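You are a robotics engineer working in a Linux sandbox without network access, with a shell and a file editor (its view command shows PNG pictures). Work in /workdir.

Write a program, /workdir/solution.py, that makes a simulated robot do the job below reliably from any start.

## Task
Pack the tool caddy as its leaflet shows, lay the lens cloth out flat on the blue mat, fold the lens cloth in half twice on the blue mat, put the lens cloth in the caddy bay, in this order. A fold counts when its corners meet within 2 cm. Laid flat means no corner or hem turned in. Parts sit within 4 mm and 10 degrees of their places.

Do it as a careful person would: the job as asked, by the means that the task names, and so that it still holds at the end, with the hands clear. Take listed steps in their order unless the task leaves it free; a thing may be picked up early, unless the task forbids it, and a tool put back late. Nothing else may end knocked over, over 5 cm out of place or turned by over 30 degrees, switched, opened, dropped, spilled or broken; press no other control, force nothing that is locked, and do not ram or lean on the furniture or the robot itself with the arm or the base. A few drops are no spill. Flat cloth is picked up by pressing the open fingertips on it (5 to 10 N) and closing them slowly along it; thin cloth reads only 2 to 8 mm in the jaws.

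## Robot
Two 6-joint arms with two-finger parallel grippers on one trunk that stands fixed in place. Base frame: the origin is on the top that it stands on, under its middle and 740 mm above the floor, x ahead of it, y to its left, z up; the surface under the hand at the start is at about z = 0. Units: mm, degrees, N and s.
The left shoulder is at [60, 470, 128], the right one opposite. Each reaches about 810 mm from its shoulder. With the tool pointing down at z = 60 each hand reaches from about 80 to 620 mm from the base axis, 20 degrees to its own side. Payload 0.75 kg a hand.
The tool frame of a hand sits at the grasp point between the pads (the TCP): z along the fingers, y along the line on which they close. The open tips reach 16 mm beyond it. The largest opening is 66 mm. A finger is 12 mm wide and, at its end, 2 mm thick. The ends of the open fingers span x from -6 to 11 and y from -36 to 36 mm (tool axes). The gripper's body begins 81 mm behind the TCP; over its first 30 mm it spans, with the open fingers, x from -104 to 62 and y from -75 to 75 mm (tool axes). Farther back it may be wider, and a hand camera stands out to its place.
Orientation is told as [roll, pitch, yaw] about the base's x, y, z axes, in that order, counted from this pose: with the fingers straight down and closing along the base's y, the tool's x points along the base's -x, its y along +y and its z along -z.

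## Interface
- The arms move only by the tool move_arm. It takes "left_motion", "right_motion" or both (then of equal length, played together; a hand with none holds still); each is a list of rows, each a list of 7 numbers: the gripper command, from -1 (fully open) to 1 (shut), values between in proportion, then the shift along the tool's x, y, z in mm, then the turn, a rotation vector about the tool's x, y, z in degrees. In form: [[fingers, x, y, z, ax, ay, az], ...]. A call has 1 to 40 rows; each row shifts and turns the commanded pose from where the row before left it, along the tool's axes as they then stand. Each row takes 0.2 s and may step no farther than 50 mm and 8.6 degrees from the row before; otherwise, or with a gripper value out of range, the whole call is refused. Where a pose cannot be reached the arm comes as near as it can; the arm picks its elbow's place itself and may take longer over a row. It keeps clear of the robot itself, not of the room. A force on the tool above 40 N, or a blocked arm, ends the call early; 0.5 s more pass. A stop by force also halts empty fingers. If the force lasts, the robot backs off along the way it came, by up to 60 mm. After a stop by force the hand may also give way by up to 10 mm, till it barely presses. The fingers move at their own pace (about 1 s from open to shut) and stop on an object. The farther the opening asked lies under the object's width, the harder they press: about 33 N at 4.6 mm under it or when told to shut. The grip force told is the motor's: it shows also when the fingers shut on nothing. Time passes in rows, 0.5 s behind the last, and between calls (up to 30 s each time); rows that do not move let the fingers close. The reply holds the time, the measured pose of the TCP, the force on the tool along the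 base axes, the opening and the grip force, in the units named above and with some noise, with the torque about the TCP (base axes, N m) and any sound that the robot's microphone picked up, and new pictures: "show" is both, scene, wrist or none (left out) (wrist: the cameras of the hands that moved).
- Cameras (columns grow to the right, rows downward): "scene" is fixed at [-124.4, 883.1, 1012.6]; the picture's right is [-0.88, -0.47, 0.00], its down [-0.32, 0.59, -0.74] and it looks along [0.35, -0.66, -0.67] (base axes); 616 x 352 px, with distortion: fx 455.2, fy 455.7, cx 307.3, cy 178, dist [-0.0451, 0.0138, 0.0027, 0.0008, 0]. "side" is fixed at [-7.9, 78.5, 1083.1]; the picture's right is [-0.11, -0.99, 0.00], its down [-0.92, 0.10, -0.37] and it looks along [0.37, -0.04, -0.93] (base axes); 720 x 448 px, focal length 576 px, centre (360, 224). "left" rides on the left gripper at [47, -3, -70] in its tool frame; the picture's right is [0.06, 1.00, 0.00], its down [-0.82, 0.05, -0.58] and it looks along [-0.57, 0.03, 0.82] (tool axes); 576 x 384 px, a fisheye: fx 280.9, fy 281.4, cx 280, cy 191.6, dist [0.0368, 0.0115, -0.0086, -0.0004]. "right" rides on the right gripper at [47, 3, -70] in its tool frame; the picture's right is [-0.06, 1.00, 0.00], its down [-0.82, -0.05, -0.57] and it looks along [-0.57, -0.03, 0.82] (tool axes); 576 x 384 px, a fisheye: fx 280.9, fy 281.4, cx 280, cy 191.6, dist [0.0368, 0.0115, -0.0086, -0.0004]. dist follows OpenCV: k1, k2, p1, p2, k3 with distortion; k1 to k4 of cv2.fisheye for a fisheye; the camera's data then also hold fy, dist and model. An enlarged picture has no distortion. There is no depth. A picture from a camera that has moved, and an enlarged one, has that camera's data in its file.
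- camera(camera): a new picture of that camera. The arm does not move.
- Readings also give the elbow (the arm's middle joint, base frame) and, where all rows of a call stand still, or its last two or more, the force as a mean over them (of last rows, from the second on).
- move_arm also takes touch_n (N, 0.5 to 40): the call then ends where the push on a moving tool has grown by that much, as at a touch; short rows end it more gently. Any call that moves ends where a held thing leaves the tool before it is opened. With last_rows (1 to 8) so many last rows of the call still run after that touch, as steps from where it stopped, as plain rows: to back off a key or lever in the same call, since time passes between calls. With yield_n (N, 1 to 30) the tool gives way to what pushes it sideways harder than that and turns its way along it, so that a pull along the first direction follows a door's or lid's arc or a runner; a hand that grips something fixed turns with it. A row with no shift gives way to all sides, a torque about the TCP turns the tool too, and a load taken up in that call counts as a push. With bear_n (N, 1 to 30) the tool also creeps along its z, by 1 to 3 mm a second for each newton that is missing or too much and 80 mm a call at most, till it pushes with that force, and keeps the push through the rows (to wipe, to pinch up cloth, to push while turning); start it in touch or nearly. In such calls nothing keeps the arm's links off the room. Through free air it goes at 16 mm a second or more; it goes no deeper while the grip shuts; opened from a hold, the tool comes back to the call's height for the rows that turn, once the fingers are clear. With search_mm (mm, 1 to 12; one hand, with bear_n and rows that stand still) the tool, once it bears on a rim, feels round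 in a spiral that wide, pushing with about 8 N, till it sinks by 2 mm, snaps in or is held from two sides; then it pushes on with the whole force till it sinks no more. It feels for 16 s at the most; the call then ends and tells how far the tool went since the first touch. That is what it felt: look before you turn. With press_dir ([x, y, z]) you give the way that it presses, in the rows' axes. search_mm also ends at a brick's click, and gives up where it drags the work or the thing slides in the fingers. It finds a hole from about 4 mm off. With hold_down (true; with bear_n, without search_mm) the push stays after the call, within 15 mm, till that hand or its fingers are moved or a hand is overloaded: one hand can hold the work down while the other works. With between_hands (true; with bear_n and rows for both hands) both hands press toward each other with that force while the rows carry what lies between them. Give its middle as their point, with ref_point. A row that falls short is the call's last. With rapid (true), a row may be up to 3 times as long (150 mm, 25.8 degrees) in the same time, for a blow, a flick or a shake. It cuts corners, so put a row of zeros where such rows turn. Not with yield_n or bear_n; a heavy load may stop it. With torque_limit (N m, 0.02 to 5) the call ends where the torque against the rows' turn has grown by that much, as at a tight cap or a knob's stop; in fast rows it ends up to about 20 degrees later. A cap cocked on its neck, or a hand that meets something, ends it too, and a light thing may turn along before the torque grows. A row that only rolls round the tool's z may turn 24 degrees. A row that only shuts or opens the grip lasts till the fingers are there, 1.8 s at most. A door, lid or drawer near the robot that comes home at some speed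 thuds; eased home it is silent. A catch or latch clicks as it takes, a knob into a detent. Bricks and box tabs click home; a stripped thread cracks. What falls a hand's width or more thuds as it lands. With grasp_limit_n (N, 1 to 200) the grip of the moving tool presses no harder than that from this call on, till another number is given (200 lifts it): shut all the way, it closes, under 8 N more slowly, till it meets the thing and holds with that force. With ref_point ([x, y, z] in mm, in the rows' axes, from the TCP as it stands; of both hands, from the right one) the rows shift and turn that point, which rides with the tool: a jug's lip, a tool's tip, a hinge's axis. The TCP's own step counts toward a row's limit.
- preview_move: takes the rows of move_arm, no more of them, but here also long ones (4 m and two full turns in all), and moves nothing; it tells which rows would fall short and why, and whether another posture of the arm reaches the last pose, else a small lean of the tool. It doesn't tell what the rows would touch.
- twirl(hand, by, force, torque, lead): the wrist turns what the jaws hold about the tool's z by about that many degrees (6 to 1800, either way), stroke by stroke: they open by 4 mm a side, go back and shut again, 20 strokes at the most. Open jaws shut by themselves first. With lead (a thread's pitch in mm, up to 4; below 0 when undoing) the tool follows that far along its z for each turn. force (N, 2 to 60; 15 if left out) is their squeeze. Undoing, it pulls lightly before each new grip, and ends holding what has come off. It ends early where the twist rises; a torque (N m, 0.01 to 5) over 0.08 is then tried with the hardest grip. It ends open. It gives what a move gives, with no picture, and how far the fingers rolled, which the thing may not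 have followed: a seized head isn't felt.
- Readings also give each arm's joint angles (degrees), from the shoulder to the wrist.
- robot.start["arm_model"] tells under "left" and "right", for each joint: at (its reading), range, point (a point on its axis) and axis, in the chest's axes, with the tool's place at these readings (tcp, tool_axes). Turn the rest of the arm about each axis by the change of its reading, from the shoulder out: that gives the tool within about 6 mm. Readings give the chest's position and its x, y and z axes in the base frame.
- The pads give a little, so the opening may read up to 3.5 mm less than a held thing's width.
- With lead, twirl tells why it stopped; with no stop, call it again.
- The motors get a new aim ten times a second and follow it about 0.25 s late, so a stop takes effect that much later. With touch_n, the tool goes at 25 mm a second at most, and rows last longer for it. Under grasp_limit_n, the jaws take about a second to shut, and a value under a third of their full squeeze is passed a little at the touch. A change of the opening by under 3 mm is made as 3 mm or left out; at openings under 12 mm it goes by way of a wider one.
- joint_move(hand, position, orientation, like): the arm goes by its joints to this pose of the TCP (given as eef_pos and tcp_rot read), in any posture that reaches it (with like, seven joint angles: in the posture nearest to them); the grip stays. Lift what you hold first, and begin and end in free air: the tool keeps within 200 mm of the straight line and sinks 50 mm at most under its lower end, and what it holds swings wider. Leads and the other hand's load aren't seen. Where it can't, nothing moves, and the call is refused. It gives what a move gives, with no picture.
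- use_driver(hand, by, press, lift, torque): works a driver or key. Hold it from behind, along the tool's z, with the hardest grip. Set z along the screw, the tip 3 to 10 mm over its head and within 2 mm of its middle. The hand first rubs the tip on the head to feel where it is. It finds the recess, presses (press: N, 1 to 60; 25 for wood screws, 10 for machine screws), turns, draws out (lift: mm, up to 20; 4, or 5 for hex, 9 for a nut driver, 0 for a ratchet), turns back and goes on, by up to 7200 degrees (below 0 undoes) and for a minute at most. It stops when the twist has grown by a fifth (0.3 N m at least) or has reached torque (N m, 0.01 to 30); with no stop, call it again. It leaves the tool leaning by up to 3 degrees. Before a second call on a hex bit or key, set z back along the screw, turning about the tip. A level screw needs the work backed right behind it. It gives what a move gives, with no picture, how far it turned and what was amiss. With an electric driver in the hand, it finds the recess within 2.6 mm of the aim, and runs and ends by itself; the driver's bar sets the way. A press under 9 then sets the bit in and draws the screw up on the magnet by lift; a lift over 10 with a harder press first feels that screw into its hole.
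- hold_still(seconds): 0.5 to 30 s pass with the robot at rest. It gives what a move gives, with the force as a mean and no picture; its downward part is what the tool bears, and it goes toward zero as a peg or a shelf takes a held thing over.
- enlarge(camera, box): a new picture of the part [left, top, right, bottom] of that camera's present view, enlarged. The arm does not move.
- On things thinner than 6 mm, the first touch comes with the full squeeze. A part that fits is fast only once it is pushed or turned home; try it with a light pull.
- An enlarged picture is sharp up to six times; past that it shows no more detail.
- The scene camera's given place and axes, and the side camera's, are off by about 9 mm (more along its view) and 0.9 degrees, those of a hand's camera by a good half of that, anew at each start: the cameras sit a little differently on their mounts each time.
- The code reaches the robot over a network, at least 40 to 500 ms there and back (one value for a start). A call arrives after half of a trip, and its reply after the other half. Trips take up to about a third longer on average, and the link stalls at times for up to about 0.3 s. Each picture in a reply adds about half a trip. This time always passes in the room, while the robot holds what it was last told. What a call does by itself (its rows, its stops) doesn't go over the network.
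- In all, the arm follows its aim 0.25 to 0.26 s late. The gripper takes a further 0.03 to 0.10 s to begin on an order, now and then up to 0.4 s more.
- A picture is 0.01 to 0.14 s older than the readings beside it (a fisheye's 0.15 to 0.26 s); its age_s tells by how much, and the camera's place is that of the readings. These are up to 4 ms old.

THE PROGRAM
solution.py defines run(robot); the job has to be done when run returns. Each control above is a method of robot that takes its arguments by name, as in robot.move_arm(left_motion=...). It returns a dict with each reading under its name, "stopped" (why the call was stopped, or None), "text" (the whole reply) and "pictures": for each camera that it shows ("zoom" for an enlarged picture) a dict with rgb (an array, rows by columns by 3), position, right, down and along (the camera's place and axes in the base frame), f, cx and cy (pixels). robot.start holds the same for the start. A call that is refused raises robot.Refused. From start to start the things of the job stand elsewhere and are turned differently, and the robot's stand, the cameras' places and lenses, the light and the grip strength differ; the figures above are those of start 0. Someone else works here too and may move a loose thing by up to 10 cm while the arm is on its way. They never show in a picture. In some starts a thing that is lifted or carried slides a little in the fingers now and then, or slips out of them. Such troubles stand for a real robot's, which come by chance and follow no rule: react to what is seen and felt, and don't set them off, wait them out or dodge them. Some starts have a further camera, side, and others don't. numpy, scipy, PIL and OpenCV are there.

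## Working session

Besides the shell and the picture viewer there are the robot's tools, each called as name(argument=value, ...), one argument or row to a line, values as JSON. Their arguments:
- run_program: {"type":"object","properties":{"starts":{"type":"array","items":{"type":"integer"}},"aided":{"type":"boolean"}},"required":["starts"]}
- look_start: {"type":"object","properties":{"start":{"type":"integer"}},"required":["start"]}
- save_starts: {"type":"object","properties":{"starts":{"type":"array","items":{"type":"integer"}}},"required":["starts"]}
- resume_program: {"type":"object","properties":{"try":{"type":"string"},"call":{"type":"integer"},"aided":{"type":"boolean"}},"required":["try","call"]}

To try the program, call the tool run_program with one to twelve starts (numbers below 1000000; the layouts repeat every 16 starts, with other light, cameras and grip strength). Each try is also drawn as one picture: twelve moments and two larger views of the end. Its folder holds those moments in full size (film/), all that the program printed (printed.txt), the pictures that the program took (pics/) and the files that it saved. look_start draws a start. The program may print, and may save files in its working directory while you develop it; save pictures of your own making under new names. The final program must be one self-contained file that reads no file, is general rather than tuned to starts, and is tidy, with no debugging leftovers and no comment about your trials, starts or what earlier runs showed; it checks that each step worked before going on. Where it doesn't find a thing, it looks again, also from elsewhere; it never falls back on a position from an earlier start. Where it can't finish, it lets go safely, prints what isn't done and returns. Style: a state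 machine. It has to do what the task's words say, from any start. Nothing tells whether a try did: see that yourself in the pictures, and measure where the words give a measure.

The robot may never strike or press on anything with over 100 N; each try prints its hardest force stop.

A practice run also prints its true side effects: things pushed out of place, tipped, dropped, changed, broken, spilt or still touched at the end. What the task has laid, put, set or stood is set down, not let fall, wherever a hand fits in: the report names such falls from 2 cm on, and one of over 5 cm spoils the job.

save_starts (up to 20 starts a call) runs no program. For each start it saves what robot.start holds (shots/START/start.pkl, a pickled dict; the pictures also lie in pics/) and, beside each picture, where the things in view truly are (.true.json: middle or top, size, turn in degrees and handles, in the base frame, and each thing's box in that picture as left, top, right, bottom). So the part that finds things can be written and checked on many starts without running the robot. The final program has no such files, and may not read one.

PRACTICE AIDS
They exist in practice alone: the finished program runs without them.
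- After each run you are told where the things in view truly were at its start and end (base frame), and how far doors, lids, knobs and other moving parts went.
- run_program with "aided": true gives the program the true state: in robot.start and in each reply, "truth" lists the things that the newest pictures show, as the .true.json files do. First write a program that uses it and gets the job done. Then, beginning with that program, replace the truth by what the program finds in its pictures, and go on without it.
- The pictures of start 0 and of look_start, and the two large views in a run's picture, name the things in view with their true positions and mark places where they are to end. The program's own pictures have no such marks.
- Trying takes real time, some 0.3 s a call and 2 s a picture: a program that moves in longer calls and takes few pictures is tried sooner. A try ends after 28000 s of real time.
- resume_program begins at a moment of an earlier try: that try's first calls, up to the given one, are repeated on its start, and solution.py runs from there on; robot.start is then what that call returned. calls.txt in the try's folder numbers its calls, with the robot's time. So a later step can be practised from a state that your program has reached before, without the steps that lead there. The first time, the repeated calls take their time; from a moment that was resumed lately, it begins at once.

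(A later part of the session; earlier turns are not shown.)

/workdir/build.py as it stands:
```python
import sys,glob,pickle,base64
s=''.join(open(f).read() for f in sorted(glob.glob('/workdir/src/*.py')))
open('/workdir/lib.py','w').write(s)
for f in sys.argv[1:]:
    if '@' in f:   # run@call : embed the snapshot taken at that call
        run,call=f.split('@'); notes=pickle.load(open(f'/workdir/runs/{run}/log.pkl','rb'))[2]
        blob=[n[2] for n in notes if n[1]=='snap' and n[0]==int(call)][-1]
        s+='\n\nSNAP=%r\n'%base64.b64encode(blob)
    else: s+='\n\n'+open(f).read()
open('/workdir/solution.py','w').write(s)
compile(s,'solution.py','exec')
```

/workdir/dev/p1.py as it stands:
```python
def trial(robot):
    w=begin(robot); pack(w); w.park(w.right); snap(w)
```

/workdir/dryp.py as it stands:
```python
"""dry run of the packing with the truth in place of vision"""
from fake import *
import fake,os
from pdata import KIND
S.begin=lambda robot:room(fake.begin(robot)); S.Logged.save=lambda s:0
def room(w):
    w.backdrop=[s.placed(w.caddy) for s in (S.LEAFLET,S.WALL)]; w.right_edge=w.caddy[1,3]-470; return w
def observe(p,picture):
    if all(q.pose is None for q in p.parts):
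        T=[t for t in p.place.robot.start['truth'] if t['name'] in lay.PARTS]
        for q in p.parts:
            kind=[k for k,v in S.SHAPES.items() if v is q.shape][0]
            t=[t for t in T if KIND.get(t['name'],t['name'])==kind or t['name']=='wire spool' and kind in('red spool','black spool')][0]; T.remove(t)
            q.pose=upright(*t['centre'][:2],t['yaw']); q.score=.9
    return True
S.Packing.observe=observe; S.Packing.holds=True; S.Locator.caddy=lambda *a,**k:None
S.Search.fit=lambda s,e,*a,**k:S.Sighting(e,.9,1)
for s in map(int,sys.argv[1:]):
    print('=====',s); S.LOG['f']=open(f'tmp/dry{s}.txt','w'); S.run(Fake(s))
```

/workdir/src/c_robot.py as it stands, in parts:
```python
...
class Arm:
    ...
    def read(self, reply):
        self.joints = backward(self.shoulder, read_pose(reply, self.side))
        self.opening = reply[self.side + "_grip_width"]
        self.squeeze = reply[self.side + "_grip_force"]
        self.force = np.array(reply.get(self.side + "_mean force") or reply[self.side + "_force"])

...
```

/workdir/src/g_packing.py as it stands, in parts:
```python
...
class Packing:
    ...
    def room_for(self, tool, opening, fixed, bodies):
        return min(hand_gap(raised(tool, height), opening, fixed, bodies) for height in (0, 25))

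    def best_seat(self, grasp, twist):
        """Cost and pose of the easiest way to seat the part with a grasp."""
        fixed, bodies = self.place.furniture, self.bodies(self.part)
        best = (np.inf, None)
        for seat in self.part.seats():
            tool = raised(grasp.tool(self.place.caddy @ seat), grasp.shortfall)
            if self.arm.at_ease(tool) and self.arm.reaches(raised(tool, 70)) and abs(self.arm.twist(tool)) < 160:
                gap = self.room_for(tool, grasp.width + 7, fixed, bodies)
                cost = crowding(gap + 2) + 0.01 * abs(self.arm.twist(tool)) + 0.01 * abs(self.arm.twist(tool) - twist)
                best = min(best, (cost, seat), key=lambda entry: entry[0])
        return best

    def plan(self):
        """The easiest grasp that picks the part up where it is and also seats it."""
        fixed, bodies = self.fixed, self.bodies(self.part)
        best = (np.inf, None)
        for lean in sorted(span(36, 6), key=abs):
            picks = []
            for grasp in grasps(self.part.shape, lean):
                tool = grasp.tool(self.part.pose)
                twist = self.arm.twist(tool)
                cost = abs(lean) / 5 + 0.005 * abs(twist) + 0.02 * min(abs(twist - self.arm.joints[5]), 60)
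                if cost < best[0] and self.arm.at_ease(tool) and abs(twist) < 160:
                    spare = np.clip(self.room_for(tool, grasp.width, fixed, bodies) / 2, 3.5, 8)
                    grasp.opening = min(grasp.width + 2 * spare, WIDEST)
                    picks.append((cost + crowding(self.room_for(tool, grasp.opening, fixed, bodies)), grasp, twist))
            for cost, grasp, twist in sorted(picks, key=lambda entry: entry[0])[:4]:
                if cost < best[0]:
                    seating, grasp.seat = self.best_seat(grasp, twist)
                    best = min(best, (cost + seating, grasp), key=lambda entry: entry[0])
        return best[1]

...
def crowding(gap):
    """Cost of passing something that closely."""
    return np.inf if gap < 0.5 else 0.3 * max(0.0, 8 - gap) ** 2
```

```bash
cd /workdir && export OMP_NUM_THREADS=1 OPENBLAS_NUM_THREADS=1; (python3 dryp.py 1 2 3 4 5 6 7 8 > tmp/o1.txt & python3 dryp.py 9 10 11 12 13 14 15 > tmp/o2.txt; wait); cat tmp/o1.txt tmp/o2.txt | paste -sd' ' | cut -c1-1500; grep -H 'choose' tmp/dry*.txt | grep -v 'lean 0 ' | cut -c8-130
```

```text
===== 1 {} 287 ===== 2 {} 281 ===== 3 {} 280 ===== 4 {} 283 ===== 5 {} 280 ===== 6 {} 286 ===== 7 {} 274 ===== 8 {} 277 ===== 9 {} 274 ===== 10 {} 274 ===== 11 {} 277 ===== 12 {} 282 ===== 13 {} 278 ===== 14 {} 269 ===== 15 {} 280
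1.txt:[11] choose red spool at [ 668. -599.    0.] yaw -8 lean 18 open 48 seat twist -25 t=31 cpu=0.6
1.txt:[51] choose right battery at [ 639. -443.    0.] yaw 159 lean 24 open 33 seat twist -30 t=138 cpu=0.4
10.txt:[11] choose red spool at [ 643. -500.    0.] yaw 9 lean 6 open 48 seat twist -12 t=29 cpu=0.5
10.txt:[81] choose tip pack at [ 676. -612.    0.] yaw -11 lean 18 open 40 seat twist -68 t=216 cpu=0.0
11.txt:[1] choose black spool at [ 698. -419.    0.] yaw 11 lean 24 open 42 seat twist -11 t=4 cpu=0.3
14.txt:[11] choose red spool at [ 642. -568.    0.] yaw -33 lean 6 open 48 seat twist -0 t=30 cpu=0.6
2.txt:[91] choose solder pump at [ 672. -514.    0.] yaw 29 lean 12 open 34 seat twist -41 t=251 cpu=0.0
2.txt:[101] choose solder pump at [ 239.2 -167.1   12.6] yaw 90 lean 12 open 34 seat twist -41 t=281 cpu=0.0
3.txt:[11] choose red spool at [ 652. -392.    0.] yaw -139 lean 6 open 41 seat twist 140 t=28 cpu=0.4
4.txt:[61] choose left battery at [ 663. -506.    0.] yaw 47 lean 18 open 42 seat twist -54 t=161 cpu=0.1
4.txt:[81] choose tip pack at [ 680. -432.    0.] yaw 160 lean 12 open 40 seat twist -108 t=220 cpu=0.1
5.txt:[41] choose flux bottle at [ 673. -387.    0.] yaw 5 lean 18 open 44 seat twist -5 t=107 cpu=0.6
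6.txt:[11] choose red spool at [ 706. -495.    0.] yaw 8 lean 30 open 48 seat twist -64 t=28 cpu=0.8
6.txt:[21] choose tip cleaner at [ 645. -440.    0.] yaw -127 lean 6 open 46 seat twist 124 t=56 cpu=0.7
7.txt:[11] choose red spool at [ 115. -356.    0.] yaw 64 lean 6 open 39 seat twist 4 t=32 cpu=0.6
7.txt:[41] choose flux bottle at [ 641. -431.    0.] yaw -8 lean 6 open 44 seat twist 14 t=107 cpu=0.8
9.txt:[51] choose right battery at [ 703. -411.    0.] yaw 19 lean 30 open 40 seat twist -82 t=132 cpu=0.1
9.txt:[91] choose solder pump at [ 666. -552.    0.] yaw 7 lean 12 open 37 seat twist -36 t=242 cpu=0.0
9.txt:[101] choose solder pump at [ 239.2 -117.1   12.6] yaw 90 lean 12 open 37 seat twist -36 t=274 cpu=0.0
```

```bash
cd /workdir && python3 - <<'E'
s=open('src/g_packing.py').read()
old=s[s.index("                    spare = np.clip("):s.index("            for cost, grasp, twist in sorted(picks")]
new='''                    tightness, grasp.opening = self.best_opening(tool, grasp.width, fixed, bodies)
                    picks.append((cost + tightness, grasp, twist))
'''
s=s.replace(old,new)
s=s.replace('''    def best_seat(self''','''    def best_opening(self, tool, width, fixed, bodies):
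        """Cost and width of the opening that best passes between the part and its neighbours."""
        best = (np.inf, width + 16.0)
        for spare in (8, 6, 4):
            if crowding(spare) < best[0]:
                gap = self.room_for(tool, width + 2 * spare, fixed, bodies)
                best = min(best, (crowding(spare) + crowding(gap), width + 2.0 * spare))
        return best

    def best_seat(self''')
open('src/g_packing.py','w').write(s)
E
python3 build.py dev/log.py dev/packlog.py dev/p1.py; python3 dryp.py 1; grep choose tmp/dry1.txt | cut -c1-100 | head -4
```

```text
===== 1
{} 284
[1] choose black spool at [ 484. -615.    0.] yaw -13 lean 0 open 48 seat twist -1 t=4 cpu=0.2
[11] choose red spool at [ 668. -599.    0.] yaw -8 lean 18 open 48 seat twist -25 t=31 cpu=0.6
[21] choose tip cleaner at [ 347. -437.    0.] yaw 28 lean 0 open 54 seat twist -5 t=59 cpu=0.2
[31] choose solder spool at [ 342. -369.    0.] yaw 18 lean 0 open 56 seat twist 5 t=85 cpu=0.3
```

run_program(
  starts=[1,2,3,4,5,6,7,9,10,11,12,14],
  aided=true,
)

```text
start 1: the program ran to its end; ended at 536 s after 199 calls; force stops 0; side effects: none; picture: runs/018_start1/film.png
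truly, at the start (base frame, mm): solder pump middle [423.0, -408.0, 11.0], turned -97.0 degrees; tip pack middle [538.0, -457.0, 17.0], turned 162.0 degrees; pocket multimeter middle [241.0, -380.0, 15.0], turned -46.0 degrees; meter battery middle [639.0, -443.0, 24.0], turned -21.0 degrees; meter battery middle [577.0, -504.0, 24.0], turned -34.0 degrees; flux bottle middle [545.0, -391.0, 39.0], turned -72.0 degrees; solder spool middle [342.0, -369.0, 15.0], turned 3.0 degrees; tip cleaner middle [347.0, -437.0, 14.0], turned 28.0 degrees; wire spool middle [484.0, -615.0, 17.0], turned 62.0 degrees; wire spool middle [668.0, -599.0, 17.0], turned -53.0 degrees; lens cloth middle [302.0, -583.0, 9.0], its own corners [[179.0, -535.0, 1.0], [191.0, -646.0, 1.0], [429.0, -610.0, 1.0], [415.0, -529.0, 1.0]], 42% lying open; blue mat top [370.0, 90.0, 2.0], turned -90.0 degrees; caddy bay top [482.0, -190.0, 7.0], turned -90.0 degrees; brown mailer right back ear middle [401.0, 452.0, 2.0], turned to 0.0 degrees (shut 90.0, open 0.0); brown mailer right outer wall middle [320.0, 443.0, 2.0], turned to -0.0 degrees (shut 90.0, open 0.0); brown mailer right lid wing middle [485.0, 462.0, 2.0], turned to 0.0 degrees (shut 90.0, open 0.0)
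truly, at the end (base frame, mm): solder pump middle [240.0, -167.0, 23.0], turned -90.0 degrees; tip pack middle [238.0, -266.0, 29.0], turned -90.0 degrees; pocket multimeter middle [295.0, -137.0, 27.0], turned -90.0 degrees; meter battery middle [295.0, -199.0, 36.0], turned -90.0 degrees; meter battery middle [293.0, -232.0, 36.0], turned 90.0 degrees; flux bottle middle [295.0, -268.0, 51.0], turned -22.0 degrees; solder spool middle [362.0, -115.0, 27.0], turned 34.0 degrees; tip cleaner middle [361.0, -170.0, 26.0], turned 58.0 degrees; wire spool middle [362.0, -219.0, 29.0], turned 125.0 degrees; wire spool middle [363.0, -266.0, 29.0], turned -2.0 degrees; lens cloth middle [302.0, -583.0, 9.0], its own corners [[179.0, -535.0, 1.0], [191.0, -646.0, 1.0], [429.0, -610.0, 1.0], [415.0, -529.0, 1.0]], 42% lying open; blue mat top [370.0, 90.0, 2.0], turned -90.0 degrees; caddy bay top [482.0, -190.0, 7.0], turned -90.0 degrees; brown mailer right outer wall middle [320.0, 443.0, 2.0], turned to -0.0 degrees (shut 90.0, open 0.0); brown mailer right wall top middle [320.0, 410.0, 2.0], turned to 0.0 degrees (shut 90.0, open 0.0); brown mailer right inner wall middle [320.0, 378.0, 2.0], turned to 0.0 degrees (shut 90.0, open 0.0)
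truly, parts that move: brown mailer right back ear turns from 90 (shut) to 0 (open) degrees: 0 at the start, 0 to 0 on the way, 0 at the end; brown mailer right outer wall turns from 90 (shut) to 0 (open) degrees: -0 at the start, -0 to -0 on the way, -0 at the end; brown mailer right lid wing turns from 90 (shut) to 0 (open) degrees: 0 at the start, 0 to 0 on the way, 0 at the end; brown mailer right wall top turns from 90 (shut) to 0 (open) degrees: 0 at the start, 0 to 0 on the way, 0 at the end; brown mailer right inner wall turns from 90 (shut) to 0 (open) degrees: 0 at the start, 0 to 0 on the way, 0 at the end
{'red spool': 2} 530

start 2: the program ran to its end; ended at 512 s after 167 calls; force stops 0; side effects: none; picture: runs/018_start2/film.png
truly, at the start (base frame, mm): solder pump middle [672.0, -514.0, 11.0], turned -151.0 degrees; tip pack middle [537.0, -615.0, 17.0], turned -52.0 degrees; pocket multimeter middle [335.0, -388.0, 15.0], turned -175.0 degrees; meter battery middle [278.0, -461.0, 24.0], turned -153.0 degrees; meter battery middle [532.0, -348.0, 24.0], turned -49.0 degrees; flux bottle middle [455.0, -382.0, 39.0], turned 19.0 degrees; solder spool middle [510.0, -482.0, 15.0], turned 141.0 degrees; tip cleaner middle [68.0, -244.0, 14.0], turned 169.0 degrees; wire spool middle [421.0, -461.0, 17.0], turned 30.0 degrees; wire spool middle [499.0, -559.0, 17.0], turned -15.0 degrees; lens cloth middle [309.0, -583.0, 11.0], its own corners [[191.0, -524.0, 1.0], [191.0, -637.0, 1.0], [432.0, -622.0, 1.0], [426.0, -541.0, 1.0]], 42% lying open; blue mat top [370.0, 90.0, 2.0], turned -90.0 degrees; caddy bay top [482.0, -190.0, 7.0], turned -90.0 degrees; tool caddy middle [392.0, -190.0, 14.0], turned -90.0 degrees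; relay box middle [270.0, 295.0, 11.0], turned -90.0 degrees; diode box middle [380.0, 295.0, 11.0], turned -86.0 degrees
truly, at the end (base frame, mm): solder pump middle [240.0, -164.0, 26.0], turned -90.0 degrees; tip pack middle [239.0, -267.0, 29.0], turned -90.0 degrees; pocket multimeter middle [295.0, -137.0, 32.0], turned -89.0 degrees; meter battery middle [294.0, -231.0, 36.0], turned -89.0 degrees; meter battery middle [293.0, -200.0, 36.0], turned -89.0 degrees; flux bottle middle [294.0, -269.0, 51.0], turned 49.0 degrees; solder spool middle [361.0, -116.0, 27.0], turned -169.0 degrees; tip cleaner middle [361.0, -170.0, 26.0], turned 118.0 degrees; wire spool middle [362.0, -220.0, 29.0], turned 80.0 degrees; wire spool middle [363.0, -267.0, 29.0], turned 35.0 degrees; lens cloth middle [309.0, -583.0, 11.0], its own corners [[191.0, -524.0, 1.0], [191.0, -637.0, 1.0], [432.0, -622.0, 1.0], [426.0, -541.0, 1.0]], 42% lying open; blue mat top [370.0, 90.0, 2.0], turned -90.0 degrees; caddy bay top [482.0, -190.0, 7.0], turned -90.0 degrees; brown mailer right outer wall middle [320.0, 442.0, 2.0], turned to -0.0 degrees (shut 90.0, open 0.0); brown mailer right wall top middle [320.0, 410.0, 2.0], turned to 0.0 degrees (shut 90.0, open 0.0); brown mailer right front ear middle [238.0, 451.0, 2.0], turned to -0.0 degrees (shut 90.0, open 0.0)
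truly, parts that move: brown mailer right outer wall turns from 90 (shut) to 0 (open) degrees: -0 at the start, -0 to -0 on the way, -0 at the end; brown mailer right wall top turns from 90 (shut) to 0 (open) degrees: 0 at the start, 0 to 0 on the way, 0 at the end; brown mailer right inner wall turns from 90 (shut) to 0 (open) degrees: 0 at the start, 0 to 0 on the way, 0 at the end; brown mailer right front ear turns from 90 (shut) to 0 (open) degrees: -0 at the start, -0 to -0 on the way, -0 at the end
{} 506

start 3: the program ran to its end; ended at 480 s after 158 calls; force stops 0; side effects: none; picture: runs/018_start3/film.png
truly, at the start (base frame, mm): solder pump middle [458.0, -351.0, 11.0], turned -91.0 degrees; tip pack middle [428.0, -565.0, 17.0], turned 172.0 degrees; pocket multimeter middle [121.0, -300.0, 15.0], turned -65.0 degrees; meter battery middle [501.0, -455.0, 24.0], turned 43.0 degrees; meter battery middle [531.0, -319.0, 24.0], turned -20.0 degrees; flux bottle middle [398.0, -382.0, 39.0], turned 126.0 degrees; solder spool middle [323.0, -344.0, 15.0], turned 113.0 degrees; tip cleaner middle [507.0, -389.0, 14.0], turned 89.0 degrees; wire spool middle [353.0, -282.0, 17.0], turned -88.0 degrees; wire spool middle [652.0, -392.0, 17.0], turned 71.0 degrees; lens cloth middle [330.0, -523.0, 12.0], its own corners [[204.0, -484.0, 1.0], [224.0, -597.0, 1.0], [458.0, -540.0, 1.0], [439.0, -465.0, 1.0]], 42% lying open; blue mat top [370.0, 140.0, 2.0], turned -90.0 degrees; caddy bay top [482.0, -140.0, 7.0], turned -90.0 degrees; brown mailer right back ear middle [401.0, 502.0, 2.0], turned to 0.0 degrees (shut 90.0, open 0.0); brown mailer right wall top middle [320.0, 460.0, 2.0], turned to 0.0 degrees (shut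 90.0, open 0.0); brown mailer right outer wall middle [320.0, 493.0, 2.0], turned to -0.0 degrees (shut 90.0, open 0.0)
truly, at the end (base frame, mm): solder pump middle [238.0, -118.0, 23.0], turned -90.0 degrees; tip pack middle [239.0, -218.0, 29.0], turned -90.0 degrees; pocket multimeter middle [295.0, -87.0, 27.0], turned -90.0 degrees; meter battery middle [295.0, -180.0, 36.0], turned 90.0 degrees; meter battery middle [294.0, -150.0, 36.0], turned 90.0 degrees; flux bottle middle [295.0, -218.0, 51.0], turned 156.0 degrees; solder spool middle [362.0, -64.0, 27.0], turned 144.0 degrees; tip cleaner middle [361.0, -119.0, 26.0], turned 119.0 degrees; wire spool middle [363.0, -168.0, 29.0], turned -77.0 degrees; wire spool middle [361.0, -217.0, 29.0], turned 101.0 degrees; lens cloth middle [330.0, -523.0, 11.0], its own corners [[204.0, -484.0, 1.0], [224.0, -597.0, 1.0], [458.0, -540.0, 1.0], [439.0, -465.0, 1.0]], 42% lying open; blue mat top [370.0, 140.0, 2.0], turned -90.0 degrees; caddy bay top [482.0, -140.0, 7.0], turned -90.0 degrees; brown mailer right inner wall middle [320.0, 428.0, 2.0], turned to 0.0 degrees (shut 90.0, open 0.0); brown mailer right wall top middle [320.0, 460.0, 2.0], turned to 0.0 degrees (shut 90.0, open 0.0); brown mailer right outer wall middle [320.0, 493.0, 2.0], turned to -0.0 degrees (shut 90.0, open 0.0)
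truly, parts that move: brown mailer right back ear turns from 90 (shut) to 0 (open) degrees: 0 at the start, 0 to 0 on the way, 0 at the end; brown mailer right wall top turns from 90 (shut) to 0 (open) degrees: 0 at the start, 0 to 0 on the way, 0 at the end; brown mailer right outer wall turns from 90 (shut) to 0 (open) degrees: -0 at the start, -0 to -0 on the way, -0 at the end; brown mailer right inner wall turns from 90 (shut) to 0 (open) degrees: 0 at the start, 0 to 0 on the way, 0 at the end
{'black spool': 2} 474

start 4: the program ran to its end; ended at 480 s after 170 calls; force stops 0; side effects: none; picture: runs/018_start4/film.png
truly, at the start (base frame, mm): solder pump middle [493.0, -337.0, 11.0], turned -108.0 degrees; tip pack middle [680.0, -432.0, 17.0], turned -110.0 degrees; pocket multimeter middle [138.0, -254.0, 15.0], turned 172.0 degrees; meter battery middle [424.0, -335.0, 24.0], turned 77.0 degrees; meter battery middle [663.0, -506.0, 24.0], turned 47.0 degrees; flux bottle middle [621.0, -559.0, 39.0], turned -159.0 degrees; solder spool middle [341.0, -307.0, 15.0], turned -98.0 degrees; tip cleaner middle [235.0, -310.0, 14.0], turned 118.0 degrees; wire spool middle [517.0, -540.0, 17.0], turned -167.0 degrees; wire spool middle [473.0, -475.0, 17.0], turned -99.0 degrees; lens cloth middle [300.0, -533.0, 11.0], its own corners [[177.0, -484.0, 1.0], [188.0, -598.0, 1.0], [426.0, -560.0, 1.0], [413.0, -481.0, 1.0]], 42% lying open; blue mat top [370.0, 140.0, 2.0], turned -90.0 degrees; caddy bay top [482.0, -140.0, 7.0], turned -90.0 degrees; tool caddy middle [392.0, -140.0, 14.0], turned -90.0 degrees; relay box middle [270.0, 345.0, 11.0], turned -90.0 degrees; diode box middle [380.0, 345.0, 11.0], turned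 -86.0 degrees
truly, at the end (base frame, mm): solder pump middle [240.0, -118.0, 23.0], turned -90.0 degrees; tip pack middle [239.0, -216.0, 29.0], turned -90.0 degrees; pocket multimeter middle [295.0, -87.0, 27.0], turned -90.0 degrees; meter battery middle [294.0, -180.0, 36.0], turned 89.0 degrees; meter battery middle [295.0, -150.0, 36.0], turned 90.0 degrees; flux bottle middle [295.0, -219.0, 51.0], turned -109.0 degrees; solder spool middle [362.0, -65.0, 27.0], turned -66.0 degrees; tip cleaner middle [362.0, -120.0, 26.0], turned 133.0 degrees; wire spool middle [362.0, -169.0, 29.0], turned -118.0 degrees; wire spool middle [363.0, -217.0, 29.0], turned -49.0 degrees; lens cloth middle [300.0, -533.0, 11.0], its own corners [[177.0, -484.0, 1.0], [188.0, -598.0, 1.0], [426.0, -560.0, 1.0], [413.0, -481.0, 1.0]], 42% lying open; blue mat top [370.0, 140.0, 2.0], turned -90.0 degrees; caddy bay top [482.0, -140.0, 7.0], turned -90.0 degrees; brown mailer right inner wall middle [320.0, 428.0, 2.0], turned to 0.0 degrees (shut 90.0, open 0.0); brown mailer right wall top middle [320.0, 460.0, 2.0], turned to 0.0 degrees (shut 90.0, open 0.0); brown mailer right outer wall middle [320.0, 492.0, 2.0], turned to -0.0 degrees (shut 90.0, open 0.0)
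truly, parts that move: brown mailer right inner wall turns from 90 (shut) to 0 (open) degrees: 0 at the start, 0 to 0 on the way, 0 at the end; brown mailer right wall top turns from 90 (shut) to 0 (open) degrees: 0 at the start, 0 to 0 on the way, 0 at the end; brown mailer right outer wall turns from 90 (shut) to 0 (open) degrees: -0 at the start, -0 to -0 on the way, -0 at the end
{} 475

start 5: the program ran to its end; ended at 520 s after 172 calls; force stops 0; side effects: none; picture: runs/018_start5/film.png
truly, at the start (base frame, mm): solder pump middle [439.0, -313.0, 11.0], turned -93.0 degrees; tip pack middle [446.0, -495.0, 17.0], turned -10.0 degrees; pocket multimeter middle [310.0, -254.0, 15.0], turned -165.0 degrees; meter battery middle [184.0, -344.0, 24.0], turned -108.0 degrees; meter battery middle [538.0, -531.0, 24.0], turned 104.0 degrees; flux bottle middle [673.0, -387.0, 39.0], turned -160.0 degrees; solder spool middle [126.0, -315.0, 15.0], turned 118.0 degrees; tip cleaner middle [507.0, -291.0, 14.0], turned -162.0 degrees; wire spool middle [527.0, -421.0, 17.0], turned -87.0 degrees; wire spool middle [576.0, -388.0, 17.0], turned 83.0 degrees; lens cloth middle [298.0, -471.0, 12.0], its own corners [[179.0, -413.0, 1.0], [181.0, -527.0, 1.0], [422.0, -507.0, 1.0], [414.0, -428.0, 1.0]], 42% lying open; blue mat top [370.0, 190.0, 2.0], turned -90.0 degrees; caddy bay top [482.0, -90.0, 7.0], turned -90.0 degrees; diode box middle [380.0, 395.0, 11.0], turned -86.0 degrees; brown mailer right inner wall middle [320.0, 478.0, 2.0], turned to 0.0 degrees (shut 90.0, open 0.0); brown mailer right back ear middle [402.0, 551.0, 2.0], turned to 0.0 degrees (shut 90.0, open 0.0)
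truly, at the end (base frame, mm): solder pump middle [239.0, -66.0, 27.0], turned -90.0 degrees; tip pack middle [238.0, -167.0, 29.0], turned 90.0 degrees; pocket multimeter middle [293.0, -39.0, 27.0], turned -90.0 degrees; meter battery middle [295.0, -131.0, 36.0], turned -90.0 degrees; meter battery middle [294.0, -99.0, 36.0], turned -91.0 degrees; flux bottle middle [294.0, -169.0, 51.0], turned -110.0 degrees; solder spool middle [362.0, -16.0, 27.0], turned 109.0 degrees; tip cleaner middle [363.0, -69.0, 26.0], turned -131.0 degrees; wire spool middle [363.0, -118.0, 29.0], turned -36.0 degrees; wire spool middle [363.0, -167.0, 29.0], turned 133.0 degrees; lens cloth middle [298.0, -471.0, 12.0], its own corners [[179.0, -413.0, 1.0], [181.0, -527.0, 1.0], [422.0, -507.0, 1.0], [414.0, -428.0, 1.0]], 42% lying open; blue mat top [370.0, 190.0, 2.0], turned -90.0 degrees; caddy bay top [482.0, -90.0, 7.0], turned -90.0 degrees; relay box middle [270.0, 395.0, 11.0], turned -90.0 degrees; brown mailer right inner wall middle [320.0, 478.0, 2.0], turned to 0.0 degrees (shut 90.0, open 0.0); diode box middle [380.0, 395.0, 11.0], turned -86.0 degrees
truly, parts that move: brown mailer right inner wall turns from 90 (shut) to 0 (open) degrees: 0 at the start, 0 to 0 on the way, 0 at the end; brown mailer right back ear turns from 90 (shut) to 0 (open) degrees: 0 at the start, 0 to 0 on the way, 0 at the end
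{} 514

start 6: the program ran to its end; ended at 449 s after 160 calls; force stops 0; side effects: none; picture: runs/018_start6/film.png
truly, at the start (base frame, mm): solder pump middle [428.0, -392.0, 11.0], turned 4.0 degrees; tip pack middle [570.0, -544.0, 17.0], turned -81.0 degrees; pocket multimeter middle [75.0, -260.0, 15.0], turned -152.0 degrees; meter battery middle [547.0, -495.0, 24.0], turned -94.0 degrees; meter battery middle [462.0, -331.0, 24.0], turned 77.0 degrees; flux bottle middle [492.0, -504.0, 39.0], turned -119.0 degrees; solder spool middle [250.0, -359.0, 15.0], turned 111.0 degrees; tip cleaner middle [645.0, -440.0, 14.0], turned 8.0 degrees; wire spool middle [361.0, -333.0, 17.0], turned -117.0 degrees; wire spool middle [706.0, -495.0, 17.0], turned 53.0 degrees; lens cloth middle [325.0, -540.0, 11.0], its own corners [[203.0, -491.0, 1.0], [212.0, -603.0, 1.0], [452.0, -571.0, 1.0], [439.0, -493.0, 1.0]], 42% lying open; blue mat top [370.0, 90.0, 2.0], turned -90.0 degrees; caddy bay top [482.0, -190.0, 7.0], turned -90.0 degrees; tool caddy middle [392.0, -190.0, 14.0], turned -90.0 degrees; relay box middle [270.0, 295.0, 11.0], turned -90.0 degrees; diode box middle [380.0, 295.0, 11.0], turned -86.0 degrees
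truly, at the end (base frame, mm): solder pump middle [237.0, -168.0, 23.0], turned -90.0 degrees; tip pack middle [237.0, -268.0, 29.0], turned -90.0 degrees; pocket multimeter middle [292.0, -139.0, 27.0], turned -90.0 degrees; meter battery middle [291.0, -201.0, 36.0], turned -89.0 degrees; meter battery middle [293.0, -231.0, 36.0], turned 90.0 degrees; flux bottle middle [293.0, -269.0, 51.0], turned -69.0 degrees; solder spool middle [361.0, -116.0, 27.0], turned 140.0 degrees; tip cleaner middle [361.0, -170.0, 26.0], turned 58.0 degrees; wire spool middle [361.0, -218.0, 29.0], turned -107.0 degrees; wire spool middle [360.0, -267.0, 29.0], turned 84.0 degrees; lens cloth middle [325.0, -540.0, 11.0], its own corners [[203.0, -491.0, 1.0], [212.0, -603.0, 1.0], [452.0, -571.0, 1.0], [439.0, -493.0, 1.0]], 42% lying open; blue mat top [370.0, 90.0, 2.0], turned -90.0 degrees; caddy bay top [480.0, -190.0, 7.0], turned -90.0 degrees; brown mailer right outer wall middle [320.0, 443.0, 2.0], turned to -0.0 degrees (shut 90.0, open 0.0); brown mailer right wall top middle [320.0, 410.0, 2.0], turned to 0.0 degrees (shut 90.0, open 0.0); brown mailer right inner wall middle [320.0, 378.0, 2.0], turned to 0.0 degrees (shut 90.0, open 0.0)
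truly, parts that move: brown mailer right outer wall turns from 90 (shut) to 0 (open) degrees: -0 at the start, -0 to -0 on the way, -0 at the end; brown mailer right wall top turns from 90 (shut) to 0 (open) degrees: 0 at the start, 0 to 0 on the way, 0 at the end; brown mailer right inner wall turns from 90 (shut) to 0 (open) degrees: 0 at the start, 0 to 0 on the way, 0 at the end
{} 441

start 7: the program ran to its end; ended at 202 s after 76 calls; force stops 0; side effects: none; picture: runs/018_start7/film.png
truly, at the start (base frame, mm): solder pump middle [439.0, -334.0, 11.0], turned 82.0 degrees; tip pack middle [306.0, -396.0, 17.0], turned 36.0 degrees; pocket multimeter middle [261.0, -314.0, 15.0], turned -94.0 degrees; meter battery middle [509.0, -326.0, 24.0], turned 45.0 degrees; meter battery middle [357.0, -298.0, 24.0], turned 82.0 degrees; flux bottle middle [641.0, -431.0, 39.0], turned 127.0 degrees; solder spool middle [94.0, -228.0, 15.0], turned 65.0 degrees; tip cleaner middle [370.0, -390.0, 14.0], turned 106.0 degrees; wire spool middle [550.0, -503.0, 17.0], turned -24.0 degrees; wire spool middle [115.0, -356.0, 17.0], turned 94.0 degrees; lens cloth middle [378.0, -514.0, 11.0], its own corners [[261.0, -452.0, 1.0], [260.0, -566.0, 1.0], [501.0, -552.0, 1.0], [495.0, -473.0, 1.0]], 42% lying open; blue mat top [370.0, 140.0, 2.0], turned -90.0 degrees; caddy bay top [482.0, -140.0, 7.0], turned -90.0 degrees; tool caddy middle [392.0, -140.0, 14.0], turned -90.0 degrees; relay box middle [270.0, 345.0, 11.0], turned -90.0 degrees; diode box middle [380.0, 345.0, 11.0], turned -86.0 degrees
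truly, at the end (base frame, mm): solder pump middle [439.0, -334.0, 11.0], turned 82.0 degrees; tip pack middle [306.0, -396.0, 17.0], turned 36.0 degrees; pocket multimeter middle [261.0, -314.0, 15.0], turned -94.0 degrees; meter battery middle [509.0, -326.0, 24.0], turned 45.0 degrees; meter battery middle [357.0, -298.0, 24.0], turned 82.0 degrees; flux bottle middle [641.0, -431.0, 39.0], turned 127.0 degrees; solder spool middle [94.0, -228.0, 15.0], turned 65.0 degrees; tip cleaner middle [370.0, -390.0, 14.0], turned 106.0 degrees; wire spool middle [550.0, -503.0, 17.0], turned -24.0 degrees; wire spool middle [115.0, -356.0, 17.0], turned 94.0 degrees; lens cloth middle [378.0, -514.0, 11.0], its own corners [[261.0, -452.0, 1.0], [260.0, -566.0, 1.0], [501.0, -552.0, 1.0], [495.0, -473.0, 1.0]], 42% lying open; blue mat top [370.0, 140.0, 2.0], turned -90.0 degrees; caddy bay top [482.0, -140.0, 7.0], turned -90.0 degrees; brown mailer right inner wall middle [320.0, 428.0, 2.0], turned to 0.0 degrees (shut 90.0, open 0.0); brown mailer right wall top middle [320.0, 460.0, 2.0], turned to 0.0 degrees (shut 90.0, open 0.0); brown mailer right outer wall middle [320.0, 492.0, 2.0], turned to -0.0 degrees (shut 90.0, open 0.0)
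truly, parts that move: brown mailer right inner wall turns from 90 (shut) to 0 (open) degrees: 0 at the start, 0 to 0 on the way, 0 at the end; brown mailer right wall top turns from 90 (shut) to 0 (open) degrees: 0 at the start, 0 to 0 on the way, 0 at the end; brown mailer right outer wall turns from 90 (shut) to 0 (open) degrees: -0 at the start, -0 to -0 on the way, -0 at the end
FAILED the black spool could not be packed
{'black spool': 9} 198

start 9: the program ran to its end; ended at 464 s after 172 calls; force stops 0; side effects: none; picture: runs/018_start9/film.png
truly, at the start (base frame, mm): solder pump middle [666.0, -552.0, 11.0], turned -173.0 degrees; tip pack middle [323.0, -399.0, 17.0], turned -56.0 degrees; pocket multimeter middle [221.0, -340.0, 15.0], turned -83.0 degrees; meter battery middle [703.0, -411.0, 24.0], turned 19.0 degrees; meter battery middle [469.0, -289.0, 24.0], turned 171.0 degrees; flux bottle middle [572.0, -417.0, 39.0], turned 147.0 degrees; solder spool middle [321.0, -322.0, 15.0], turned -98.0 degrees; tip cleaner middle [405.0, -302.0, 14.0], turned 167.0 degrees; wire spool middle [474.0, -343.0, 17.0], turned 62.0 degrees; wire spool middle [107.0, -250.0, 17.0], turned 90.0 degrees; lens cloth middle [342.0, -510.0, 11.0], its own corners [[214.0, -480.0, 1.0], [240.0, -589.0, 1.0], [471.0, -519.0, 1.0], [447.0, -444.0, 1.0]], 42% lying open; blue mat top [370.0, 140.0, 2.0], turned -90.0 degrees; caddy bay top [482.0, -140.0, 7.0], turned -90.0 degrees; brown mailer right back ear middle [401.0, 502.0, 2.0], turned to 0.0 degrees (shut 90.0, open 0.0); brown mailer right wall top middle [320.0, 460.0, 2.0], turned to 0.0 degrees (shut 90.0, open 0.0); brown mailer right outer wall middle [320.0, 493.0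, 2.0], turned to -0.0 degrees (shut 90.0, open 0.0)
truly, at the end (base frame, mm): solder pump middle [240.0, -118.0, 23.0], turned -90.0 degrees; tip pack middle [239.0, -218.0, 29.0], turned -90.0 degrees; pocket multimeter middle [294.0, -89.0, 27.0], turned -90.0 degrees; meter battery middle [294.0, -151.0, 36.0], turned 90.0 degrees; meter battery middle [293.0, -182.0, 36.0], turned -90.0 degrees; flux bottle middle [294.0, -219.0, 51.0], turned 177.0 degrees; solder spool middle [361.0, -66.0, 27.0], turned -68.0 degrees; tip cleaner middle [361.0, -120.0, 26.0], turned 176.0 degrees; wire spool middle [361.0, -170.0, 29.0], turned 72.0 degrees; wire spool middle [361.0, -218.0, 29.0], turned 59.0 degrees; lens cloth middle [342.0, -510.0, 11.0], its own corners [[214.0, -480.0, 1.0], [240.0, -589.0, 1.0], [471.0, -519.0, 1.0], [447.0, -444.0, 1.0]], 42% lying open; blue mat top [370.0, 140.0, 2.0], turned -90.0 degrees; caddy bay top [482.0, -140.0, 7.0], turned -90.0 degrees; brown mailer right inner wall middle [320.0, 428.0, 2.0], turned to 0.0 degrees (shut 90.0, open 0.0); brown mailer right wall top middle [320.0, 460.0, 2.0], turned to 0.0 degrees (shut 90.0, open 0.0); brown mailer right outer wall middle [320.0, 493.0, 2.0], turned to -0.0 degrees (shut 90.0, open 0.0)
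truly, parts that move: brown mailer right back ear turns from 90 (shut) to 0 (open) degrees: 0 at the start, 0 to 0 on the way, 0 at the end; brown mailer right wall top turns from 90 (shut) to 0 (open) degrees: 0 at the start, 0 to 0 on the way, 0 at the end; brown mailer right outer wall turns from 90 (shut) to 0 (open) degrees: -0 at the start, -0 to -0 on the way, -0 at the end; brown mailer right inner wall turns from 90 (shut) to 0 (open) degrees: 0 at the start, 0 to 0 on the way, 0 at the end
{} 459

start 10: the program ran to its end; ended at 459 s after 172 calls; force stops 0; side effects: none; picture: runs/018_start10/film.png
truly, at the start (base frame, mm): solder pump middle [454.0, -391.0, 11.0], turned -110.0 degrees; tip pack middle [676.0, -612.0, 17.0], turned -11.0 degrees; pocket multimeter middle [246.0, -396.0, 15.0], turned -95.0 degrees; meter battery middle [545.0, -490.0, 24.0], turned -90.0 degrees; meter battery middle [504.0, -570.0, 24.0], turned 35.0 degrees; flux bottle middle [529.0, -356.0, 39.0], turned 111.0 degrees; solder spool middle [171.0, -322.0, 15.0], turned -121.0 degrees; tip cleaner middle [320.0, -366.0, 14.0], turned -164.0 degrees; wire spool middle [383.0, -432.0, 17.0], turned -123.0 degrees; wire spool middle [643.0, -500.0, 17.0], turned -51.0 degrees; lens cloth middle [322.0, -588.0, 11.0], its own corners [[198.0, -543.0, 1.0], [211.0, -655.0, 1.0], [449.0, -612.0, 1.0], [433.0, -534.0, 1.0]], 42% lying open; blue mat top [370.0, 90.0, 2.0], turned -90.0 degrees; caddy bay top [482.0, -190.0, 7.0], turned -90.0 degrees; brown mailer right back ear middle [402.0, 451.0, 2.0], turned to 0.0 degrees (shut 90.0, open 0.0); brown mailer right outer wall middle [320.0, 442.0, 2.0], turned to -0.0 degrees (shut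 90.0, open 0.0); brown mailer right lid wing middle [485.0, 462.0, 2.0], turned to 0.0 degrees (shut 90.0, open 0.0)
truly, at the end (base frame, mm): solder pump middle [239.0, -166.0, 23.0], turned -90.0 degrees; tip pack middle [240.0, -262.0, 34.0], turned 90.0 degrees; pocket multimeter middle [295.0, -139.0, 27.0], turned -90.0 degrees; meter battery middle [293.0, -200.0, 36.0], turned -90.0 degrees; meter battery middle [294.0, -232.0, 36.0], turned 90.0 degrees; flux bottle middle [295.0, -268.0, 51.0], turned 140.0 degrees; solder spool middle [363.0, -115.0, 27.0], turned -132.0 degrees; tip cleaner middle [362.0, -170.0, 26.0], turned -154.0 degrees; wire spool middle [363.0, -218.0, 29.0], turned -73.0 degrees; wire spool middle [363.0, -266.0, 29.0], turned -21.0 degrees; lens cloth middle [322.0, -588.0, 11.0], its own corners [[198.0, -543.0, 1.0], [211.0, -655.0, 1.0], [449.0, -612.0, 1.0], [433.0, -534.0, 1.0]], 42% lying open; blue mat top [370.0, 90.0, 2.0], turned -90.0 degrees; caddy bay top [482.0, -190.0, 7.0], turned -90.0 degrees; brown mailer right outer wall middle [320.0, 442.0, 2.0], turned to -0.0 degrees (shut 90.0, open 0.0); brown mailer right wall top middle [320.0, 410.0, 2.0], turned to 0.0 degrees (shut 90.0, open 0.0); brown mailer right inner wall middle [320.0, 378.0, 2.0], turned to 0.0 degrees (shut 90.0, open 0.0)
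truly, parts that move: brown mailer right back ear turns from 90 (shut) to 0 (open) degrees: 0 at the start, 0 to 0 on the way, 0 at the end; brown mailer right outer wall turns from 90 (shut) to 0 (open) degrees: -0 at the start, -0 to -0 on the way, -0 at the end; brown mailer right lid wing turns from 90 (shut) to 0 (open) degrees: 0 at the start, 0 to 0 on the way, 0 at the end; brown mailer right wall top turns from 90 (shut) to 0 (open) degrees: 0 at the start, 0 to 0 on the way, 0 at the end; brown mailer right inner wall turns from 90 (shut) to 0 (open) degrees: 0 at the start, 0 to 0 on the way, 0 at the end
{} 454

start 11: the program ran to its end; ended at 475 s after 170 calls; force stops 0; side effects: none; picture: runs/018_start11/film.png
truly, at the start (base frame, mm): solder pump middle [515.0, -421.0, 11.0], turned -103.0 degrees; tip pack middle [507.0, -288.0, 17.0], turned 39.0 degrees; pocket multimeter middle [235.0, -405.0, 15.0], turned -176.0 degrees; meter battery middle [461.0, -546.0, 24.0], turned 19.0 degrees; meter battery middle [437.0, -305.0, 24.0], turned -179.0 degrees; flux bottle middle [627.0, -496.0, 39.0], turned 161.0 degrees; solder spool middle [362.0, -303.0, 15.0], turned 58.0 degrees; tip cleaner middle [428.0, -408.0, 14.0], turned -114.0 degrees; wire spool middle [698.0, -419.0, 17.0], turned 56.0 degrees; wire spool middle [146.0, -327.0, 17.0], turned 158.0 degrees; lens cloth middle [325.0, -490.0, 11.0], its own corners [[203.0, -441.0, 1.0], [212.0, -553.0, 1.0], [451.0, -521.0, 1.0], [439.0, -443.0, 1.0]], 42% lying open; blue mat top [370.0, 140.0, 2.0], turned -90.0 degrees; caddy bay top [482.0, -140.0, 7.0], turned -90.0 degrees; brown mailer right back ear middle [401.0, 502.0, 2.0], turned to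 0.0 degrees (shut 90.0, open 0.0); brown mailer right wall top middle [320.0, 460.0, 2.0], turned to 0.0 degrees (shut 90.0, open 0.0); brown mailer right outer wall middle [320.0, 493.0, 2.0], turned to -0.0 degrees (shut 90.0, open 0.0)
truly, at the end (base frame, mm): solder pump middle [239.0, -117.0, 23.0], turned -90.0 degrees; tip pack middle [240.0, -216.0, 29.0], turned 90.0 degrees; pocket multimeter middle [293.0, -89.0, 27.0], turned -90.0 degrees; meter battery middle [293.0, -182.0, 36.0], turned 90.0 degrees; meter battery middle [294.0, -149.0, 36.0], turned -89.0 degrees; flux bottle middle [294.0, -218.0, 51.0], turned -150.0 degrees; solder spool middle [361.0, -65.0, 27.0], turned 88.0 degrees; tip cleaner middle [362.0, -119.0, 26.0], turned -105.0 degrees; wire spool middle [363.0, -168.0, 29.0], turned 105.0 degrees; wire spool middle [362.0, -217.0, 29.0], turned 148.0 degrees; lens cloth middle [325.0, -490.0, 11.0], its own corners [[203.0, -441.0, 1.0], [212.0, -553.0, 1.0], [451.0, -521.0, 1.0], [439.0, -443.0, 1.0]], 42% lying open; blue mat top [370.0, 140.0, 2.0], turned -90.0 degrees; caddy bay top [482.0, -140.0, 7.0], turned -90.0 degrees; brown mailer right inner wall middle [320.0, 428.0, 2.0], turned to 0.0 degrees (shut 90.0, open 0.0); brown mailer right wall top middle [320.0, 460.0, 2.0], turned to 0.0 degrees (shut 90.0, open 0.0); brown mailer right outer wall middle [320.0, 493.0, 2.0], turned to -0.0 degrees (shut 90.0, open 0.0)
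truly, parts that move: brown mailer right back ear turns from 90 (shut) to 0 (open) degrees: 0 at the start, 0 to 0 on the way, 0 at the end; brown mailer right wall top turns from 90 (shut) to 0 (open) degrees: 0 at the start, 0 to 0 on the way, 0 at the end; brown mailer right outer wall turns from 90 (shut) to 0 (open) degrees: -0 at the start, -0 to -0 on the way, -0 at the end; brown mailer right inner wall turns from 90 (shut) to 0 (open) degrees: 0 at the start, 0 to 0 on the way, 0 at the end
{} 470

start 12: the program ran to its end; ended at 508 s after 171 calls; force stops 0; side effects: none; picture: runs/018_start12/film.png
truly, at the start (base frame, mm): solder pump middle [542.0, -578.0, 11.0], turned 16.0 degrees; tip pack middle [547.0, -420.0, 17.0], turned 83.0 degrees; pocket multimeter middle [87.0, -278.0, 15.0], turned 59.0 degrees; meter battery middle [470.0, -421.0, 24.0], turned -86.0 degrees; meter battery middle [501.0, -354.0, 24.0], turned 104.0 degrees; flux bottle middle [258.0, -342.0, 39.0], turned -131.0 degrees; solder spool middle [408.0, -321.0, 15.0], turned 68.0 degrees; tip cleaner middle [233.0, -406.0, 14.0], turned -5.0 degrees; wire spool middle [524.0, -304.0, 17.0], turned 17.0 degrees; wire spool middle [327.0, -391.0, 17.0], turned -122.0 degrees; lens cloth middle [300.0, -511.0, 12.0], its own corners [[175.0, -471.0, 1.0], [192.0, -582.0, 1.0], [428.0, -531.0, 1.0], [410.0, -453.0, 1.0]], 42% lying open; blue mat top [370.0, 140.0, 2.0], turned -90.0 degrees; caddy bay top [482.0, -140.0, 7.0], turned -90.0 degrees; tool caddy middle [392.0, -140.0, 14.0], turned -90.0 degrees; relay box middle [270.0, 345.0, 11.0], turned -90.0 degrees; diode box middle [380.0, 345.0, 11.0], turned -86.0 degrees
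truly, at the end (base frame, mm): solder pump middle [238.0, -119.0, 24.0], turned -90.0 degrees; tip pack middle [240.0, -218.0, 29.0], turned 90.0 degrees; pocket multimeter middle [293.0, -89.0, 27.0], turned -90.0 degrees; meter battery middle [295.0, -180.0, 36.0], turned -90.0 degrees; meter battery middle [293.0, -151.0, 36.0], turned 90.0 degrees; flux bottle middle [295.0, -218.0, 51.0], turned -121.0 degrees; solder spool middle [363.0, -64.0, 27.0], turned 101.0 degrees; tip cleaner middle [362.0, -119.0, 26.0], turned 21.0 degrees; wire spool middle [362.0, -169.0, 29.0], turned 53.0 degrees; wire spool middle [359.0, -216.0, 34.0], turned -95.0 degrees; lens cloth middle [300.0, -511.0, 12.0], its own corners [[175.0, -471.0, 1.0], [192.0, -582.0, 1.0], [428.0, -531.0, 1.0], [410.0, -453.0, 1.0]], 42% lying open; blue mat top [370.0, 140.0, 2.0], turned -90.0 degrees; caddy bay top [482.0, -140.0, 7.0], turned -90.0 degrees; brown mailer right inner wall middle [320.0, 428.0, 2.0], turned to 0.0 degrees (shut 90.0, open 0.0); brown mailer right wall top middle [320.0, 460.0, 2.0], turned to 0.0 degrees (shut 90.0, open 0.0); brown mailer right outer wall middle [320.0, 493.0, 2.0], turned to -0.0 degrees (shut 90.0, open 0.0)
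truly, parts that move: brown mailer right inner wall turns from 90 (shut) to 0 (open) degrees: 0 at the start, 0 to 0 on the way, 0 at the end; brown mailer right wall top turns from 90 (shut) to 0 (open) degrees: 0 at the start, 0 to 0 on the way, 0 at the end; brown mailer right outer wall turns from 90 (shut) to 0 (open) degrees: -0 at the start, -0 to -0 on the way, -0 at the end
{} 503

start 14: the program ran to its end; ended at 830 s after 228 calls; force stops 0; side effects: none; picture: runs/018_start14/film.png
truly, at the start (base frame, mm): solder pump middle [496.0, -362.0, 11.0], turned -86.0 degrees; tip pack middle [363.0, -299.0, 17.0], turned 78.0 degrees; pocket multimeter middle [131.0, -189.0, 15.0], turned -59.0 degrees; meter battery middle [634.0, -433.0, 24.0], turned -83.0 degrees; meter battery middle [579.0, -488.0, 24.0], turned -126.0 degrees; flux bottle middle [416.0, -305.0, 39.0], turned 49.0 degrees; solder spool middle [164.0, -296.0, 15.0], turned -92.0 degrees; tip cleaner middle [393.0, -405.0, 14.0], turned -141.0 degrees; wire spool middle [554.0, -356.0, 17.0], turned -2.0 degrees; wire spool middle [642.0, -568.0, 17.0], turned 12.0 degrees; lens cloth middle [301.0, -527.0, 11.0], its own corners [[187.0, -462.0, 1.0], [182.0, -575.0, 1.0], [423.0, -572.0, 1.0], [420.0, -494.0, 1.0]], 42% lying open; blue mat top [370.0, 140.0, 2.0], turned -90.0 degrees; caddy bay top [482.0, -140.0, 7.0], turned -90.0 degrees; brown mailer right back ear middle [402.0, 501.0, 2.0], turned to 0.0 degrees (shut 90.0, open 0.0); brown mailer right wall top middle [320.0, 460.0, 2.0], turned to 0.0 degrees (shut 90.0, open 0.0); brown mailer right outer wall middle [320.0, 492.0, 2.0], turned to -0.0 degrees (shut 90.0, open 0.0)
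truly, at the end (base frame, mm): solder pump middle [496.0, -362.0, 11.0], turned -86.0 degrees; tip pack middle [363.0, -299.0, 17.0], turned 78.0 degrees; pocket multimeter middle [131.0, -189.0, 15.0], turned -59.0 degrees; meter battery middle [294.0, -149.0, 36.0], turned -91.0 degrees; meter battery middle [295.0, -180.0, 36.0], turned -91.0 degrees; flux bottle middle [294.0, -218.0, 51.0], turned 78.0 degrees; solder spool middle [361.0, -65.0, 27.0], turned -103.0 degrees; tip cleaner middle [362.0, -119.0, 26.0], turned -109.0 degrees; wire spool middle [363.0, -168.0, 29.0], turned 67.0 degrees; wire spool middle [362.0, -217.0, 29.0], turned 65.0 degrees; lens cloth middle [301.0, -527.0, 11.0], its own corners [[187.0, -462.0, 1.0], [182.0, -575.0, 1.0], [423.0, -572.0, 1.0], [420.0, -494.0, 1.0]], 42% lying open; blue mat top [370.0, 140.0, 2.0], turned -90.0 degrees; caddy bay top [482.0, -140.0, 7.0], turned -90.0 degrees; brown mailer right inner wall middle [320.0, 428.0, 2.0], turned to 0.0 degrees (shut 90.0, open 0.0); brown mailer right wall top middle [320.0, 460.0, 2.0], turned to 0.0 degrees (shut 90.0, open 0.0); brown mailer right outer wall middle [320.0, 492.0, 2.0], turned to -0.0 degrees (shut 90.0, open 0.0)
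truly, parts that move: brown mailer right back ear turns from 90 (shut) to 0 (open) degrees: 0 at the start, 0 to 0 on the way, 0 at the end; brown mailer right wall top turns from 90 (shut) to 0 (open) degrees: 0 at the start, 0 to 0 on the way, 0 at the end; brown mailer right outer wall turns from 90 (shut) to 0 (open) degrees: -0 at the start, -0 to -0 on the way, -0 at the end; brown mailer right inner wall turns from 90 (shut) to 0 (open) degrees: 0 at the start, 0 to 0 on the way, 0 at the end
FAILED a part for the caddy cannot be found
{'survey': 9} 826
```

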